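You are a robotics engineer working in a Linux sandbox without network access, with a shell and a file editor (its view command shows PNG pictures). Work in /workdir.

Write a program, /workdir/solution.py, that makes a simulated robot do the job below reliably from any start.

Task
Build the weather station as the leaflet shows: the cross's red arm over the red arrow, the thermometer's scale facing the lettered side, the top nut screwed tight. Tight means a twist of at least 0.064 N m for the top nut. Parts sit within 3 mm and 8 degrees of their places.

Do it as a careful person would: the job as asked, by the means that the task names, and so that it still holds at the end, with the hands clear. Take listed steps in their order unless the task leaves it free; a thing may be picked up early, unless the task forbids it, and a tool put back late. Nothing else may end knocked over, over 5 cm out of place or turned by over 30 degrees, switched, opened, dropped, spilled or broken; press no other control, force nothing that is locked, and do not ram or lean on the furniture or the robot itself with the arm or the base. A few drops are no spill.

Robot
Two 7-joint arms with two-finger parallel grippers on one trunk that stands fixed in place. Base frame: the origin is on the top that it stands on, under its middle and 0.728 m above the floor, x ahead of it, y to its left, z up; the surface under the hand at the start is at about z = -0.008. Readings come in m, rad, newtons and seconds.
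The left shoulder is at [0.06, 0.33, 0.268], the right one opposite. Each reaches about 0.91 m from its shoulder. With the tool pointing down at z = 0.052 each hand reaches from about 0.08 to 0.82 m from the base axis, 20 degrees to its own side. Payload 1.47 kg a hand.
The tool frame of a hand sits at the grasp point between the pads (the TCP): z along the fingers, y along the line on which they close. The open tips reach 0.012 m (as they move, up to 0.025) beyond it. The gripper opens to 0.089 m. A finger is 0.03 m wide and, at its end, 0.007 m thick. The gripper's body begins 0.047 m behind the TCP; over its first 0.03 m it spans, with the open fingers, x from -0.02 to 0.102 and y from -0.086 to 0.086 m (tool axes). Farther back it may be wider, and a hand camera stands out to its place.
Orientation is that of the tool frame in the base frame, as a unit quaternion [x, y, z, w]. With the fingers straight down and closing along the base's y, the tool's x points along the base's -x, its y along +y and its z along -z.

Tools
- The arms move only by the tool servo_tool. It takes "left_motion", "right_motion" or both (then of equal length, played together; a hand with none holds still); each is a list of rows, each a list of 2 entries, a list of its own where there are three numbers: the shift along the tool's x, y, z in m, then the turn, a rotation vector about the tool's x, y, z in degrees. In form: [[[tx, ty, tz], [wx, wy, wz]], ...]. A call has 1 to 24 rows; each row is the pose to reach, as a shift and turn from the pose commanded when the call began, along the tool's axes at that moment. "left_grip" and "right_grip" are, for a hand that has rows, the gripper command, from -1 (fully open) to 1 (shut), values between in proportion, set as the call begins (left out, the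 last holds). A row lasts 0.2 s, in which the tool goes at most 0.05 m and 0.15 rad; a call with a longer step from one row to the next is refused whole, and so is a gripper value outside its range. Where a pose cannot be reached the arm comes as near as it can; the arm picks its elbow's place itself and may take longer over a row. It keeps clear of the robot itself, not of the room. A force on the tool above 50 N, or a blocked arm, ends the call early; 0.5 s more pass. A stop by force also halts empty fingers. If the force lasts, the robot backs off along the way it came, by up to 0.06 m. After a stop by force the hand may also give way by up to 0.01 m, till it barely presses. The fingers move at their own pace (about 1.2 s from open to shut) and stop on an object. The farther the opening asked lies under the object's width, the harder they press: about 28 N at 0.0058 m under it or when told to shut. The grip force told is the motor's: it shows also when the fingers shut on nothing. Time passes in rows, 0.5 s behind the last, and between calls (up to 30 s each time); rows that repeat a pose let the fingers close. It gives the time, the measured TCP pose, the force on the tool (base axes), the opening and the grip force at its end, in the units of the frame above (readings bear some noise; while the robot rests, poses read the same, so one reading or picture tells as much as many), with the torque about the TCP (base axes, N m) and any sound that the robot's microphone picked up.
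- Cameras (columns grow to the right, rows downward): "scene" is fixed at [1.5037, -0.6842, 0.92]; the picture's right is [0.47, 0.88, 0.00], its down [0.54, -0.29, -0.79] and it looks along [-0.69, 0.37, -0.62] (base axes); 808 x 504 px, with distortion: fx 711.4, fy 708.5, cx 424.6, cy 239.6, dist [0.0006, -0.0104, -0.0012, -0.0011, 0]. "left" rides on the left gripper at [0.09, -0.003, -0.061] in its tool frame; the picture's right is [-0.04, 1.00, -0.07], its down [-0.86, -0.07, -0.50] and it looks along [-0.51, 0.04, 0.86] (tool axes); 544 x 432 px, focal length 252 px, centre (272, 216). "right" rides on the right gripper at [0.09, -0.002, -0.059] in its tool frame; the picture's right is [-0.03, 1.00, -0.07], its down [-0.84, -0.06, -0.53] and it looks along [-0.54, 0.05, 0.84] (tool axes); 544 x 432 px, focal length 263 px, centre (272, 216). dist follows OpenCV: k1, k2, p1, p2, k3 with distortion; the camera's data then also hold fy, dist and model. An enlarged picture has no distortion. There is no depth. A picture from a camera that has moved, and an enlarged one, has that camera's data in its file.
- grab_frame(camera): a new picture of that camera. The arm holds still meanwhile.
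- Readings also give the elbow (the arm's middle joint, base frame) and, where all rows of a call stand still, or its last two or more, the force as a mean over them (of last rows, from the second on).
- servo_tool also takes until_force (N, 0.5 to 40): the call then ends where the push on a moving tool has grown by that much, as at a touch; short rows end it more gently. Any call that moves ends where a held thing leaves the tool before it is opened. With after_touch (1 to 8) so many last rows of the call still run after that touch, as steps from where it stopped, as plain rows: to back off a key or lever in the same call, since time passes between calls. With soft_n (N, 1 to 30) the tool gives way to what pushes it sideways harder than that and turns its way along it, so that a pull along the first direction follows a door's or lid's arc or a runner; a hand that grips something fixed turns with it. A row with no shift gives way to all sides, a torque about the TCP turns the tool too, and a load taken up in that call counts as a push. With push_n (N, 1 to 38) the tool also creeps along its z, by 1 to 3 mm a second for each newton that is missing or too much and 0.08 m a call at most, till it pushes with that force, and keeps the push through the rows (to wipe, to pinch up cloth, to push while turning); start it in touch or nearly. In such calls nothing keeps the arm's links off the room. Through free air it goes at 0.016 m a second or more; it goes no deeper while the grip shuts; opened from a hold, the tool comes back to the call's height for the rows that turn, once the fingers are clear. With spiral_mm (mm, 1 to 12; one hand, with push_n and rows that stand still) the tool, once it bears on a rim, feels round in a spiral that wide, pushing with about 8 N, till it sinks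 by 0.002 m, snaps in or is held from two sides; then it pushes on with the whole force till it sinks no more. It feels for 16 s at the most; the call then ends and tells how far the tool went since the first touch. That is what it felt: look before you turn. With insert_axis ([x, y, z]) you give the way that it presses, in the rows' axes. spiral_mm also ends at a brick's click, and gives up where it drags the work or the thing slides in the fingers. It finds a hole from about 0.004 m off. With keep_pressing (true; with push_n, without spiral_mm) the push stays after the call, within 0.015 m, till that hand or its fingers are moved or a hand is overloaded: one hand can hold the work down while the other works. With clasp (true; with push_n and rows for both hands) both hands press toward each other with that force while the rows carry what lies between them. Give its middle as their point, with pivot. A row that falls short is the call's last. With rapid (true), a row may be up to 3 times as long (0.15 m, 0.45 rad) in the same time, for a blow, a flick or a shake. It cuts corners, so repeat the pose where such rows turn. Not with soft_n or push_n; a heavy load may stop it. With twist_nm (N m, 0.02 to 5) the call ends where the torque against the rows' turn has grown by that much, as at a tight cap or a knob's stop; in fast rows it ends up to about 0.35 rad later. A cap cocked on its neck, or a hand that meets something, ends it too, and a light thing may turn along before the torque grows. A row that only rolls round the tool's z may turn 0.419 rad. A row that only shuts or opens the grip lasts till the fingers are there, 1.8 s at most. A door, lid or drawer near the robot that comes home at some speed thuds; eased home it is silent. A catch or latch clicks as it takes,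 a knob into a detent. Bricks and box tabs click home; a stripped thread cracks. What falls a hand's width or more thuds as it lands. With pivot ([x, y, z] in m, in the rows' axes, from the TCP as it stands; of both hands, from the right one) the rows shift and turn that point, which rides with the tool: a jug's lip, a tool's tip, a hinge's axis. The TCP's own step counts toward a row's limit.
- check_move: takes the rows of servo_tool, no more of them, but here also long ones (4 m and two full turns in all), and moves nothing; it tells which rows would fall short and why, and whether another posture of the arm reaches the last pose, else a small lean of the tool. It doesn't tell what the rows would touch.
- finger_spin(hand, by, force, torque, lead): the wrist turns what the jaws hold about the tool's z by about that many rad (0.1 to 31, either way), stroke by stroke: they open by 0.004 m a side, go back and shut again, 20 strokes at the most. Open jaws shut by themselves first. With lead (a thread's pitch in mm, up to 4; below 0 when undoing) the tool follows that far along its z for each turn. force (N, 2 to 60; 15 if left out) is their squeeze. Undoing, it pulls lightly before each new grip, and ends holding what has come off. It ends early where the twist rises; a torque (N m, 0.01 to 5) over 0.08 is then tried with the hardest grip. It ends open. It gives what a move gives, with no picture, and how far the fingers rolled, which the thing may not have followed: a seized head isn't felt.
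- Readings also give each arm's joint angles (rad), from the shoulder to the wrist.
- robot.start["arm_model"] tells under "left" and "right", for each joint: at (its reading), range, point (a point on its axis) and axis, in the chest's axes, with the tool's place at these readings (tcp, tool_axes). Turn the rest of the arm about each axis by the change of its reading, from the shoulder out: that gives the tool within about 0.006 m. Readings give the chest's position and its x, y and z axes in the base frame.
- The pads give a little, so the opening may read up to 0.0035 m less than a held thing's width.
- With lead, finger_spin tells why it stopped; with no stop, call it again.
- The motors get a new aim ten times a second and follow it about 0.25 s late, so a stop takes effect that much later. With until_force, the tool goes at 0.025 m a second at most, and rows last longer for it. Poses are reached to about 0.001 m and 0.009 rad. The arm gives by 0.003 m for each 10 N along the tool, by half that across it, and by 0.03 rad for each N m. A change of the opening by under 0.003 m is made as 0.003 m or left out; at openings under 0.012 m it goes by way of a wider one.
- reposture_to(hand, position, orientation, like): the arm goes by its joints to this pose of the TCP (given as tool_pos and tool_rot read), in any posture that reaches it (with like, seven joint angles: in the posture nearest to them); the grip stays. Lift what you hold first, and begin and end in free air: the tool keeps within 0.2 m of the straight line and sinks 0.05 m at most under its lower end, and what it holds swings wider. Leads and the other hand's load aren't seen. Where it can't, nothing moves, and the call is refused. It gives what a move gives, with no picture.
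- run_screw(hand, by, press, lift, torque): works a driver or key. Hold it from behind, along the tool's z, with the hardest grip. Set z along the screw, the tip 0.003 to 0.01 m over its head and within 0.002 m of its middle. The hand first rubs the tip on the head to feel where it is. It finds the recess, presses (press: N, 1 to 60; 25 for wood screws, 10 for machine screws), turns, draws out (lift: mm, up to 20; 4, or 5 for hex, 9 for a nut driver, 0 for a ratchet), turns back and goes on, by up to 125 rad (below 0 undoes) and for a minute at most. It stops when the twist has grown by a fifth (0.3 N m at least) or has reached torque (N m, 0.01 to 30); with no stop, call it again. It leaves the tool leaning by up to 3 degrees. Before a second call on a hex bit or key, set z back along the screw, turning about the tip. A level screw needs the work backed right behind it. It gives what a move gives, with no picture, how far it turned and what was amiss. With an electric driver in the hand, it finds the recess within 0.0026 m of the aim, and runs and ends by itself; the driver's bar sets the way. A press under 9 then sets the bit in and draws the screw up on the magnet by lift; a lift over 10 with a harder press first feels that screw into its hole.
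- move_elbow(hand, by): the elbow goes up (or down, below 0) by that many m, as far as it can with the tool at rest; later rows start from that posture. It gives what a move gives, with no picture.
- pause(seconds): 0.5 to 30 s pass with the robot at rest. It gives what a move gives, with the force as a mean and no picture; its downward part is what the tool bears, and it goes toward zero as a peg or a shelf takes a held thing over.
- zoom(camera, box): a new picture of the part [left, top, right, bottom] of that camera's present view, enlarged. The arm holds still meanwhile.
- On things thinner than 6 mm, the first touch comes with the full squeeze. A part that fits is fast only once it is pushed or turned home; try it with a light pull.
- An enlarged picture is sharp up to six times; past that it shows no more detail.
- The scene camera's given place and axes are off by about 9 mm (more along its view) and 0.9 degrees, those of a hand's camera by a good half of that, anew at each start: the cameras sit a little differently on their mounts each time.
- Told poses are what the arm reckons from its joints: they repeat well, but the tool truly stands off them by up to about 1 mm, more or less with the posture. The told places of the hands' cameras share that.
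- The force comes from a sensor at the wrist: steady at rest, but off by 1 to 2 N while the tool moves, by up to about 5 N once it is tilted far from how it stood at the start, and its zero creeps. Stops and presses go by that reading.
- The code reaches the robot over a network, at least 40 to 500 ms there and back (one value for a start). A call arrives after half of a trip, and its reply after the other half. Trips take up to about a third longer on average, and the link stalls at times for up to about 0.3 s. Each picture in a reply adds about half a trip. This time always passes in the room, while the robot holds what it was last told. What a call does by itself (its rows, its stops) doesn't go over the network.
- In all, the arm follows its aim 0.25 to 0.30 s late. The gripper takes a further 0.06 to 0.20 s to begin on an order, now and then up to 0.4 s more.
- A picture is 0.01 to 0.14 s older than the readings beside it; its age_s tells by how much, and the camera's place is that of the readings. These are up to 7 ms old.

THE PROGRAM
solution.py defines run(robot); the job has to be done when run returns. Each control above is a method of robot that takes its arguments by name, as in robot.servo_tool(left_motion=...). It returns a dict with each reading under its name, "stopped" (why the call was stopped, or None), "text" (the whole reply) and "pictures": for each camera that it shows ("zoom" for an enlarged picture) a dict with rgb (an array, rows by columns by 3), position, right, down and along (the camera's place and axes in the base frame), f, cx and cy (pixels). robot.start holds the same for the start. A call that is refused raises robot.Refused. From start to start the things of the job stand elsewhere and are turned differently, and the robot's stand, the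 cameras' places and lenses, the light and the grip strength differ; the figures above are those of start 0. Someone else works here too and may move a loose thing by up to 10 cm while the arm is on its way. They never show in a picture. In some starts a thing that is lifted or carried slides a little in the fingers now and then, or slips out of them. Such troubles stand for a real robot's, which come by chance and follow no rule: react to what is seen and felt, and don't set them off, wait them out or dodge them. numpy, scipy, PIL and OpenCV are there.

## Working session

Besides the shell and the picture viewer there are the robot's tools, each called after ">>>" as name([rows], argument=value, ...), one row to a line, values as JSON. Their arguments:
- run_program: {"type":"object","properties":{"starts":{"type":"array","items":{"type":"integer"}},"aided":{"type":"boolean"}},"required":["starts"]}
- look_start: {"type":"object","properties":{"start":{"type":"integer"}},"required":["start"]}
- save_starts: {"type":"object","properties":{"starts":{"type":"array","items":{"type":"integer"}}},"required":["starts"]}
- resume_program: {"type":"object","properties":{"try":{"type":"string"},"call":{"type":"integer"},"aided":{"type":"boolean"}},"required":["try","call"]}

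Start 0 reads:
time: 0.0
left_tool_pos: [0.3854, 0.0699, 0.2889]
left_tool_rot: [0.0, 1.0, 0.0, 0.0]
left_ft_force: [0.0, 0.0, 0.0]
left_ft_torque: [0.0, 0.0, 0.0]
left_grip_width: 0.0888
left_gripper_force: 0.1
left_joint angles: [0.747, -0.209, -0.065, 2.087, -0.014, 1.264, -2.454]
left_elbow: [0.0548, 0.339, 0.5662]
right_tool_pos: [0.3799, -0.264, 0.3422]
right_tool_rot: [0.001, 1.0, 0.0, 0.0]
right_ft_force: [0.0, 0.0, 0.0]
right_ft_torque: [0.0, 0.0, 0.0]
right_grip_width: 0.0888
right_gripper_force: 0.0
right_joint angles: [1.098, -0.679, -0.614, 2.173, -0.372, 1.553, -2.539]
right_elbow: [0.0179, -0.478, 0.523]
chest position: [0.0, 0.0001, 0.2679]
chest axes: [[1.0, -0.0004, 0.0], [0.0004, 1.0, 0.0], [0.0, 0.0, 1.0]]
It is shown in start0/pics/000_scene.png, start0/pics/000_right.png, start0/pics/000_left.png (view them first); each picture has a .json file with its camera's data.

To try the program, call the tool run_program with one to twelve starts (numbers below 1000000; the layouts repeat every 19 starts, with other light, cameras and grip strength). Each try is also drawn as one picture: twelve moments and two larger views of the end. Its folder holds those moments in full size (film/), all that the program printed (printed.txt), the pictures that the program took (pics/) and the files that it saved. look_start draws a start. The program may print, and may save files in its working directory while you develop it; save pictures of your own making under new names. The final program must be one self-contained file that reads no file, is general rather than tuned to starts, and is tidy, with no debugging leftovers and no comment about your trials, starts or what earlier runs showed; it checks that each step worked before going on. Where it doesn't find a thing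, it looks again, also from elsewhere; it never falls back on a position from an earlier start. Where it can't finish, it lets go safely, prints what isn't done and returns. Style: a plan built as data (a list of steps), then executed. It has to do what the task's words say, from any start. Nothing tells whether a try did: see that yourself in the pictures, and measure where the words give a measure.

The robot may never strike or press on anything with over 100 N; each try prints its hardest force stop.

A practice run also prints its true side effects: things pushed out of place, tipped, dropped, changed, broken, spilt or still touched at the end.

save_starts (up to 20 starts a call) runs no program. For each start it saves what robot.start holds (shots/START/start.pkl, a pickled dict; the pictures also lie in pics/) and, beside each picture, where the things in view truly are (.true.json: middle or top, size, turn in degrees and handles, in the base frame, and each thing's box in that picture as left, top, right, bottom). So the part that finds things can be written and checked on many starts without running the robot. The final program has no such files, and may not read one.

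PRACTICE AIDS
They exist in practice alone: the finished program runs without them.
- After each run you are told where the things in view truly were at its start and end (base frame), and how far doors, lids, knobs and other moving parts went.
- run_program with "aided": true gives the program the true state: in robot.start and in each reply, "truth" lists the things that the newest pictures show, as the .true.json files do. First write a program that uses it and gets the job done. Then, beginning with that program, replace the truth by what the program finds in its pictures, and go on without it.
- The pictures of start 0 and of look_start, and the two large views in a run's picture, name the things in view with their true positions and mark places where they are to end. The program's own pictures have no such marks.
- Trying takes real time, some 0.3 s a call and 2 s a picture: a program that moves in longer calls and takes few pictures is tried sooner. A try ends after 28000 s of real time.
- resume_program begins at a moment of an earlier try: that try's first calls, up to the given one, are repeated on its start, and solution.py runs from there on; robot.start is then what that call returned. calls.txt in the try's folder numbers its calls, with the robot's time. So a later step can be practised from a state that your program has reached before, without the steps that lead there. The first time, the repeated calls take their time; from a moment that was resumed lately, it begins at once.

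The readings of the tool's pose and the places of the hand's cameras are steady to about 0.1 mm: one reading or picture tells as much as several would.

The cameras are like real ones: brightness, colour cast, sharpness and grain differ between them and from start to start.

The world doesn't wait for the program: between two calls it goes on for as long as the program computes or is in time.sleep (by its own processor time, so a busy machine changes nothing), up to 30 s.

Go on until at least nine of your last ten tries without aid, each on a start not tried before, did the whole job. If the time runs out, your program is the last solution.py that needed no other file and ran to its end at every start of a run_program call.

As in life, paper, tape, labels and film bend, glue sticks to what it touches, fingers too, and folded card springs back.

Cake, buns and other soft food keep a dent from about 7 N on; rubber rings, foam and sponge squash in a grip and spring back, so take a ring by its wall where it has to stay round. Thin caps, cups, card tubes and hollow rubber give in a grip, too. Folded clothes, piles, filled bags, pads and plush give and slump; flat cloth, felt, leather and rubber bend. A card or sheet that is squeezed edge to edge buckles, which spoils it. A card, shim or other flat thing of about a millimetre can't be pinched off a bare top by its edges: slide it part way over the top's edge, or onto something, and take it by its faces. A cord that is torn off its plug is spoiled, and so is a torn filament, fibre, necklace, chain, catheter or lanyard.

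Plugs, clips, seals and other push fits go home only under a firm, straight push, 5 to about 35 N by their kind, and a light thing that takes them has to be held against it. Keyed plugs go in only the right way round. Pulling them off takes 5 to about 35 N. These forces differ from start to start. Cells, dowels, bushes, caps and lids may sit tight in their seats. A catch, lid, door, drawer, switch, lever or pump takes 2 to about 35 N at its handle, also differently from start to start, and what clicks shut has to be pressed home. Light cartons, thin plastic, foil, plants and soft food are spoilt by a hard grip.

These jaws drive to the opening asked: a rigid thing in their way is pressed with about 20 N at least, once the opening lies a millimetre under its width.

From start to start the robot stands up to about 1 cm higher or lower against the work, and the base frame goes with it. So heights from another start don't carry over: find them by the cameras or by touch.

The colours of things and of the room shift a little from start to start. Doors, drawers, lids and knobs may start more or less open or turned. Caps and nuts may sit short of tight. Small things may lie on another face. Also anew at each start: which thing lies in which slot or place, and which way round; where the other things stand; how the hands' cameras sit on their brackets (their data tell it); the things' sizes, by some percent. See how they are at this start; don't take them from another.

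```bash
cd /workdir; ls -laR . | head -50; for f in start0/pics/*.json; do echo $f; cat $f; echo; done; nproc; python3 -V
```

```text
.:
total 16
drwxr-xr-x  4 agent agent 4096 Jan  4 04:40 .
drwxr-xr-x 22 root  root  4096 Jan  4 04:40 ..
drwxr-xr-x  2 agent agent 4096 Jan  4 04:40 pics
drwxr-xr-x  3 agent agent 4096 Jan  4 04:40 start0

./pics:
total 8
drwxr-xr-x 2 agent agent 4096 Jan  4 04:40 .
drwxr-xr-x 4 agent agent 4096 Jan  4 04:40 ..

./start0:
total 12
drwxr-xr-x 3 agent agent 4096 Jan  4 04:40 .
drwxr-xr-x 4 agent agent 4096 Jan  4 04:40 ..
drwxr-xr-x 2 agent agent 4096 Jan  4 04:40 pics

./start0/pics:
total 1332
drwxr-xr-x 2 agent agent   4096 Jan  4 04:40 .
drwxr-xr-x 3 agent agent   4096 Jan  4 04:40 ..
-rw-r--r-- 1 agent agent    197 Jan  1  1970 000_left.json
-rw-r--r-- 1 agent agent 321553 Jan  1  1970 000_left.png
-rw-r--r-- 1 agent agent    196 Jan  1  1970 000_right.json
-rw-r--r-- 1 agent agent 363215 Jan  1  1970 000_right.png
-rw-r--r-- 1 agent agent    274 Jan  1  1970 000_scene.json
-rw-r--r-- 1 agent agent 654645 Jan  1  1970 000_scene.png
start0/pics/000_left.json
{"position": [0.2955, 0.0671, 0.3504], "right": [0.0394, 0.9969, 0.068], "down": [0.8601, -0.0684, 0.5054], "along": [0.5085, 0.0386, -0.8602], "f": 252.3, "cx": 272.0, "cy": 216.0, "age_s": 0.043}
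start0/pics/000_right.json
{"position": [0.2894, -0.2659, 0.4011], "right": [0.028, 0.997, 0.0723], "down": [0.842, -0.0625, 0.5357], "along": [0.5386, 0.0458, -0.8413], "f": 263.0, "cx": 272.0, "cy": 216.0, "age_s": 0.025}
start0/pics/000_scene.json
{"position": [1.5037, -0.6842, 0.92], "right": [0.47, 0.8827, 0.0], "down": [0.5445, -0.2899, -0.7871], "along": [-0.6947, 0.3699, -0.6168], "f": 711.4, "cx": 424.6, "cy": 239.6, "fy": 708.5, "dist": [0.0006, -0.0104, -0.0012, -0.0011, 0], "model": "radial", "age_s": 0.057}
2
Python 3.13.15
```

View /workdir/start0/pics/000_scene.png

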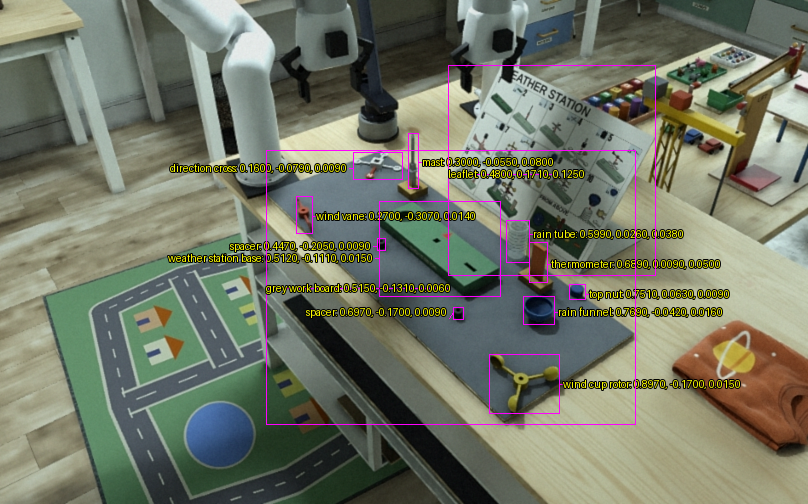

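View /workdir/start0/pics/000_left.png

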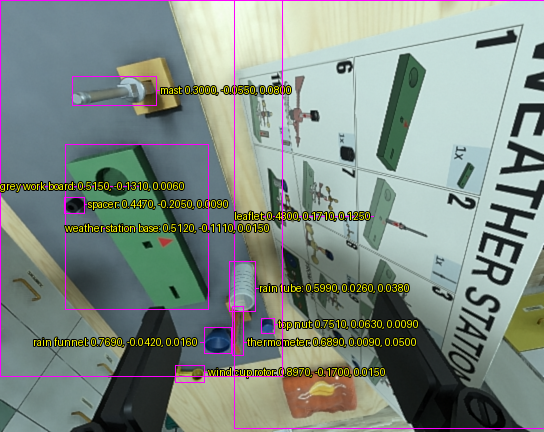

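View /workdir/start0/pics/000_right.png

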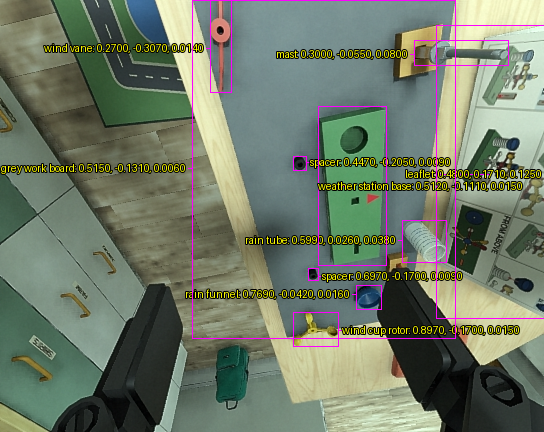

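>>> save_starts(starts=[0,1,2,3,4,5,6,7,8,9,10,11,12,13,14,15,16,17,18])

```text
shots/0: start.pkl, pics/000_scene.true.json, pics/000_right.true.json, pics/000_left.true.json
shots/1: start.pkl, pics/000_scene.true.json, pics/000_right.true.json, pics/000_left.true.json
shots/2: start.pkl, pics/000_scene.true.json, pics/000_right.true.json, pics/000_left.true.json
shots/3: start.pkl, pics/000_scene.true.json, pics/000_right.true.json, pics/000_left.true.json
shots/4: start.pkl, pics/000_scene.true.json, pics/000_right.true.json, pics/000_left.true.json
shots/5: start.pkl, pics/000_scene.true.json, pics/000_right.true.json, pics/000_left.true.json
shots/6: start.pkl, pics/000_scene.true.json, pics/000_right.true.json, pics/000_left.true.json
shots/7: start.pkl, pics/000_scene.true.json, pics/000_right.true.json, pics/000_left.true.json
shots/8: start.pkl, pics/000_scene.true.json, pics/000_right.true.json, pics/000_left.true.json
shots/9: start.pkl, pics/000_scene.true.json, pics/000_right.true.json, pics/000_left.true.json
shots/10: start.pkl, pics/000_scene.true.json, pics/000_right.true.json, pics/000_left.true.json
shots/11: start.pkl, pics/000_scene.true.json, pics/000_right.true.json, pics/000_left.true.json
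shots/12: start.pkl, pics/000_scene.true.json, pics/000_right.true.json, pics/000_left.true.json
shots/13: start.pkl, pics/000_scene.true.json, pics/000_right.true.json, pics/000_left.true.json
shots/14: start.pkl, pics/000_scene.true.json, pics/000_right.true.json, pics/000_left.true.json
shots/15: start.pkl, pics/000_scene.true.json, pics/000_right.true.json, pics/000_left.true.json
shots/16: start.pkl, pics/000_scene.true.json, pics/000_right.true.json, pics/000_left.true.json
shots/17: start.pkl, pics/000_scene.true.json, pics/000_right.true.json, pics/000_left.true.json
shots/18: start.pkl, pics/000_scene.true.json, pics/000_right.true.json, pics/000_left.true.json
```

```bash
cd /workdir; ls shots/0 shots/0/pics; cat shots/0/pics/000_scene.true.json; python3 -c "
import pickle
d=pickle.load(open('shots/0/start.pkl','rb'))
for k,v in d.items():
    if k!='pictures': print(k,repr(v))
for k,v in d['pictures'].items(): print(k,{a:(b if a!='rgb' else b.shape) for a,b in v.items()})
"
```

```text
shots/0:
pics
start.pkl

shots/0/pics:
000_left.json
000_left.png
000_left.true.json
000_right.json
000_right.png
000_right.true.json
000_scene.json
000_scene.png
000_scene.true.json
{"time_s": 0.0, "things": [{"name": "mast", "centre": [0.3, -0.055, 0.08], "size": [0.024, 0.024, 0.15], "yaw": -178.0, "tilt": 0, "foot_top_z": [0.005, 0.155], "box": [408, 133, 418, 188]}, {"name": "direction cross", "centre": [0.16, -0.079, 0.009], "size": [0.122, 0.122, 0.016], "yaw": -135.0, "tilt": 0, "foot_top_z": [0.001, 0.017], "box": [353, 152, 402, 179]}, {"name": "spacer", "centre": [0.447, -0.205, 0.009], "size": [0.018, 0.018, 0.016], "yaw": 130.0, "tilt": 0, "foot_top_z": [0.001, 0.017], "box": [377, 238, 385, 250]}, {"name": "wind vane", "centre": [0.27, -0.307, 0.014], "size": [0.133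, 0.024, 0.026], "yaw": 173.0, "tilt": 0, "foot_top_z": [0.001, 0.027], "box": [296, 196, 312, 233]}, {"name": "spacer", "centre": [0.697, -0.17, 0.009], "size": [0.018, 0.018, 0.016], "yaw": -159.0, "tilt": 0, "foot_top_z": [0.001, 0.017], "box": [453, 307, 463, 319]}, {"name": "wind cup rotor", "centre": [0.897, -0.17, 0.015], "size": [0.106, 0.118, 0.028], "yaw": -44.0, "tilt": 0, "foot_top_z": [0.001, 0.029], "box": [489, 354, 559, 413]}, {"name": "rain tube", "centre": [0.599, 0.026, 0.038], "size": [0.04, 0.04, 0.075], "yaw": 50.0, "tilt": 0, "foot_top_z": [0.001, 0.076], "box": [506, 220, 529, 262]}, {"name": "rain funnel", "centre": [0.769, -0.042, 0.016], "size": [0.055, 0.052, 0.031], "yaw": 95.0, "tilt": 0, "foot_top_z": [0.001, 0.032], "box": [523, 296, 554, 324]}, {"name": "thermometer", "centre": [0.689, 0.009, 0.05], "size": [0.03, 0.008, 0.09], "yaw": -169.0, "tilt": 0, "foot_top_z": [0.005, 0.095], "box": [529, 242, 547, 282]}, {"name": "top nut", "centre": [0.751, 0.063, 0.009], "size": [0.026, 0.026, 0.016], "yaw": -95.0, "tilt": 0, "foot_top_z": [0.001, 0.017], "box": [569, 284, 585, 299]}, {"name": "leaflet", "centre": [0.48, 0.171, 0.125], "size": [0.42, 0.193, 0.265], "yaw": 9.0, "tilt": 0, "foot_top_z": [-0.008, 0.257], "box": [448, 65, 655, 275]}, {"name": "weather station base", "centre": [0.512, -0.111, 0.015], "size": [0.28, 0.09, 0.028], "yaw": 9.0, "tilt": 0, "foot_top_z": [0.001, 0.029], "box": [379, 201, 500, 296]}, {"name": "grey work board", "centre": [0.515, -0.131, 0.006], "size": [0.8, 0.32, 0.029], "yaw": 9.0, "tilt": 0, "foot_top_z": [-0.008, 0.021], "box": [266, 150, 635, 424]}]}stopped None
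text 'time: 0.0\nleft_tool_pos: [0.3854, 0.0699, 0.2889]\nleft_tool_rot: [0.0, 1.0, 0.0, 0.0]\nleft_ft_force: [0.0, 0.0, 0.0]\nleft_ft_torque: [0.0, 0.0, 0.0]\nleft_grip_width: 0.0888\nleft_gripper_force: 0.1\nleft_joint angles: [0.747, -0.209, -0.065, 2.087, -0.014, 1.264, -2.454]\nleft_elbow: [0.0548, 0.339, 0.5662]\nright_tool_pos: [0.3799, -0.264, 0.3422]\nright_tool_rot: [0.001, 1.0, 0.0, 0.0]\nright_ft_force: [0.0, 0.0, 0.0]\nright_ft_torque: [0.0, 0.0, 0.0]\nright_grip_width: 0.0888\nright_gripper_force: 0.0\nright_joint angles: [1.098, -0.679, -0.614, 2.173, -0.372, 1.553, -2.539]\nright_elbow: [0.0179, -0.478, 0.523]\nchest position: [0.0, 0.0001, 0.2679]\nchest axes: [[1.0, -0.0004, 0.0], [0.0004, 1.0, 0.0], [0.0, 0.0, 1.0]]'
time 0.0
left_tool_pos [0.3854, 0.0699, 0.2889]
left_tool_rot [0.0, 1.0, 0.0, 0.0]
left_ft_force [0.0, 0.0, 0.0]
left_ft_torque [0.0, 0.0, 0.0]
left_grip_width 0.0888
left_gripper_force 0.1
left_joint angles [0.747, -0.209, -0.065, 2.087, -0.014, 1.264, -2.454]
left_elbow [0.0548, 0.339, 0.5662]
right_tool_pos [0.3799, -0.264, 0.3422]
right_tool_rot [0.001, 1.0, 0.0, 0.0]
right_ft_force [0.0, 0.0, 0.0]
right_ft_torque [0.0, 0.0, 0.0]
right_grip_width 0.0888
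right_gripper_force 0.0
right_joint angles [1.098, -0.679, -0.614, 2.173, -0.372, 1.553, -2.539]
right_elbow [0.0179, -0.478, 0.523]
chest position [0.0, 0.0001, 0.2679]
chest axes [[1.0, -0.0004, 0.0], [0.0004, 1.0, 0.0], [0.0, 0.0, 1.0]]
arm_model {'left': {'at': [0.7463, -0.20892, -0.06528, 2.08706, -0.01466, 1.26327, -2.45463], 'range': [[-3.05433, 3.05433], [-2.02458, 2.05949], [-3.05433, 3.05433], [-0.05236, 3.15905], [-3.05433, 3.05433], [-1.65806, 3.10669], [-3.05433, 3.05433]], 'point': [[0.06, 0.33, 0.0], [0.06, 0.33, 0.0], [0.0154, 0.3713, 0.2867], [0.0553, 0.339, 0.2975], [0.3266, 0.118, 0.2676], [0.3266, 0.118, 0.2676], [0.3854, 0.0699, 0.1706]], 'axis': [[0.0, 0.0, -1.0], [0.6789, 0.7342, 0.0], [0.1523, -0.1409, -0.9782], [0.6306, 0.776, -0.0135], [-0.737, 0.6042, 0.3029], [0.6341, 0.7732, 0.0005], [-0.0002, -0.0005, 1.0]], 'slides': [False, False, False, False, False, False, False], 'tcp': [0.3854, 0.0699, 0.0208], 'tool_axes': [[-1.0, -0.0001, -0.0002], [-0.0001, 1.0, 0.0005], [0.0002, 0.0005, -1.0]]}, 'right': {'at': [1.09729, -0.67911, -0.61505, 2.17259, -0.37106, 1.55422, -2.53893], 'range': [[-3.05433, 3.05433], [-2.02458, 2.05949], [-3.05433, 3.05433], [-0.05236, 3.15905], [-3.05433, 3.05433], [-1.65806, 3.10669], [-3.05433, 3.05433]], 'point': [[0.06, -0.33, 0.0], [0.06, -0.33, 0.0], [-0.0239, -0.4938, 0.228], [0.0183, -0.4779, 0.255], [0.3175, -0.3065, 0.3211], [0.3175, -0.3065, 0.3211], [0.3801, -0.2636, 0.224]], 'axis': [[0.0, 0.0, 1.0], [-0.89, 0.456, 0.0], [-0.2864, -0.559, 0.7781], [-0.5222, 0.772, 0.3624], [0.8243, 0.5659, -0.0177], [-0.566, 0.8244, -0.0002], [-0.0007, -0.0008, -1.0]], 'slides': [False, False, False, False, False, False, False], 'tcp': [0.38, -0.2637, 0.0742], 'tool_axes': [[-1.0, 0.0011, 0.0007], [0.0011, 1.0, -0.0008], [-0.0007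, -0.0008, -1.0]]}}
scene {'position': array([ 1.5037, -0.6842,  0.92  ]), 'right': array([0.47  , 0.8827, 0.    ]), 'down': array([ 0.5445, -0.2899, -0.7871]), 'along': array([-0.6947,  0.3699, -0.6168]), 'f': 711.4, 'cx': 424.6, 'cy': 239.6, 'fy': 708.5, 'dist': array([ 0.0006, -0.0104, -0.0012, -0.0011,  0.    ]), 'model': 'radial', 'age_s': 0.057, 'rgb': (504, 808, 3)}
right {'position': array([ 0.2894, -0.2659,  0.4011]), 'right': array([0.028 , 0.997 , 0.0723]), 'down': array([ 0.842 , -0.0625,  0.5357]), 'along': array([ 0.5386,  0.0458, -0.8413]), 'f': 263.0, 'cx': 272.0, 'cy': 216.0, 'age_s': 0.025, 'rgb': (432, 544, 3)}
left {'position': array([0.2955, 0.0671, 0.3504]), 'right': array([0.0394, 0.9969, 0.068 ]), 'down': array([ 0.8601, -0.0684,  0.5054]), 'along': array([ 0.5085,  0.0386, -0.8602]), 'f': 252.3, 'cx': 272.0, 'cy': 216.0, 'age_s': 0.043, 'rgb': (432, 544, 3)}
```

```bash
cd /workdir; mkdir -p dev; python3 -c "
import pickle,numpy as np,cv2,json
from PIL import Image
for g in range(0,19,6):
    ims=[]
    for s in range(g,g+6):
        if s>18: ims.append(np.zeros((504,808,3),np.uint8)); continue
        d=pickle.load(open(f'shots/{s}/start.pkl','rb'))
        im=d['pictures']['scene']['rgb'].copy()
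        cv2.putText(im,str(s),(10,30),0,1,(255,0,0),2)
        ims.append(im)
    Image.fromarray(np.vstack([np.hstack(ims[i:i+2]) for i in (0,2,4)])).save(f'dev/m{g}.png')
for s in range(19):
    d=pickle.load(open(f'shots/{s}/start.pkl','rb'))
    print(s,d['left_tool_pos'],d['right_tool_pos'],d['pictures']['scene']['position'],d['pictures']['scene']['f'])
    t=json.load(open(f'shots/{s}/pics/000_scene.true.json'))['things']
    for x in t: print('   ',x['name'],x['centre'],x['size'],x['yaw'],x['tilt'])
" > dev/all.txt; head -70 dev/all.txt; grep -E '^[0-9]' dev/all.txt
```

```text
0 [0.3854, 0.0699, 0.2889] [0.3799, -0.264, 0.3422] [ 1.5037 -0.6842  0.92  ] 711.4
    mast [0.3, -0.055, 0.08] [0.024, 0.024, 0.15] -178.0 0
    direction cross [0.16, -0.079, 0.009] [0.122, 0.122, 0.016] -135.0 0
    spacer [0.447, -0.205, 0.009] [0.018, 0.018, 0.016] 130.0 0
    wind vane [0.27, -0.307, 0.014] [0.133, 0.024, 0.026] 173.0 0
    spacer [0.697, -0.17, 0.009] [0.018, 0.018, 0.016] -159.0 0
    wind cup rotor [0.897, -0.17, 0.015] [0.106, 0.118, 0.028] -44.0 0
    rain tube [0.599, 0.026, 0.038] [0.04, 0.04, 0.075] 50.0 0
    rain funnel [0.769, -0.042, 0.016] [0.055, 0.052, 0.031] 95.0 0
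    thermometer [0.689, 0.009, 0.05] [0.03, 0.008, 0.09] -169.0 0
    top nut [0.751, 0.063, 0.009] [0.026, 0.026, 0.016] -95.0 0
    leaflet [0.48, 0.171, 0.125] [0.42, 0.193, 0.265] 9.0 0
    weather station base [0.512, -0.111, 0.015] [0.28, 0.09, 0.028] 9.0 0
    grey work board [0.515, -0.131, 0.006] [0.8, 0.32, 0.029] 9.0 0
1 [0.4577, -0.0683, 0.2266] [0.3536, -0.5411, 0.3226] [ 0.9474 -0.8377  0.9843] 606.5
    mast [0.4, -0.563, 0.081] [0.024, 0.024, 0.15] -100.0 0
    direction cross [0.376, -0.703, 0.01] [0.122, 0.122, 0.016] -112.0 0
    spacer [0.501, -0.54, 0.01] [0.018, 0.018, 0.016] 14.0 0
    wind vane [0.63, -0.64, 0.015] [0.133, 0.024, 0.026] 67.0 0
    spacer [0.648, -0.301, 0.01] [0.018, 0.018, 0.016] 79.0 0
    wind cup rotor [0.674, 0.008, 0.016] [0.106, 0.118, 0.028] -10.0 0
    rain tube [0.452, 0.084, 0.031] [0.04, 0.04, 0.075] -63.0 0
    rain funnel [0.438, -0.022, 0.018] [0.055, 0.052, 0.031] 75.0 0
    thermometer [0.418, -0.169, 0.051] [0.03, 0.008, 0.09] -93.0 0
    top nut [0.654, -0.118, 0.01] [0.026, 0.026, 0.016] -143.0 0
    leaflet [0.229, -0.285, 0.126] [0.42, 0.193, 0.265] 85.0 0
    weather station base [0.499, -0.368, 0.016] [0.28, 0.09, 0.028] 87.0 0
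    grey work board [0.519, -0.369, 0.008] [0.8, 0.32, 0.029] 87.0 0
0 [0.3854, 0.0699, 0.2889] [0.3799, -0.264, 0.3422] [ 1.5037 -0.6842  0.92  ] 711.4
1 [0.4577, -0.0683, 0.2266] [0.3536, -0.5411, 0.3226] [ 0.9474 -0.8377  0.9843] 606.5Traceback (most recent call last):
  File "<string>", line 17, in <module>
    for x in t: print('   ',x['name'],x['centre'],x['size'],x['yaw'],x['tilt'])
                                                  ~^^^^^^^^
KeyError: 'size'
```

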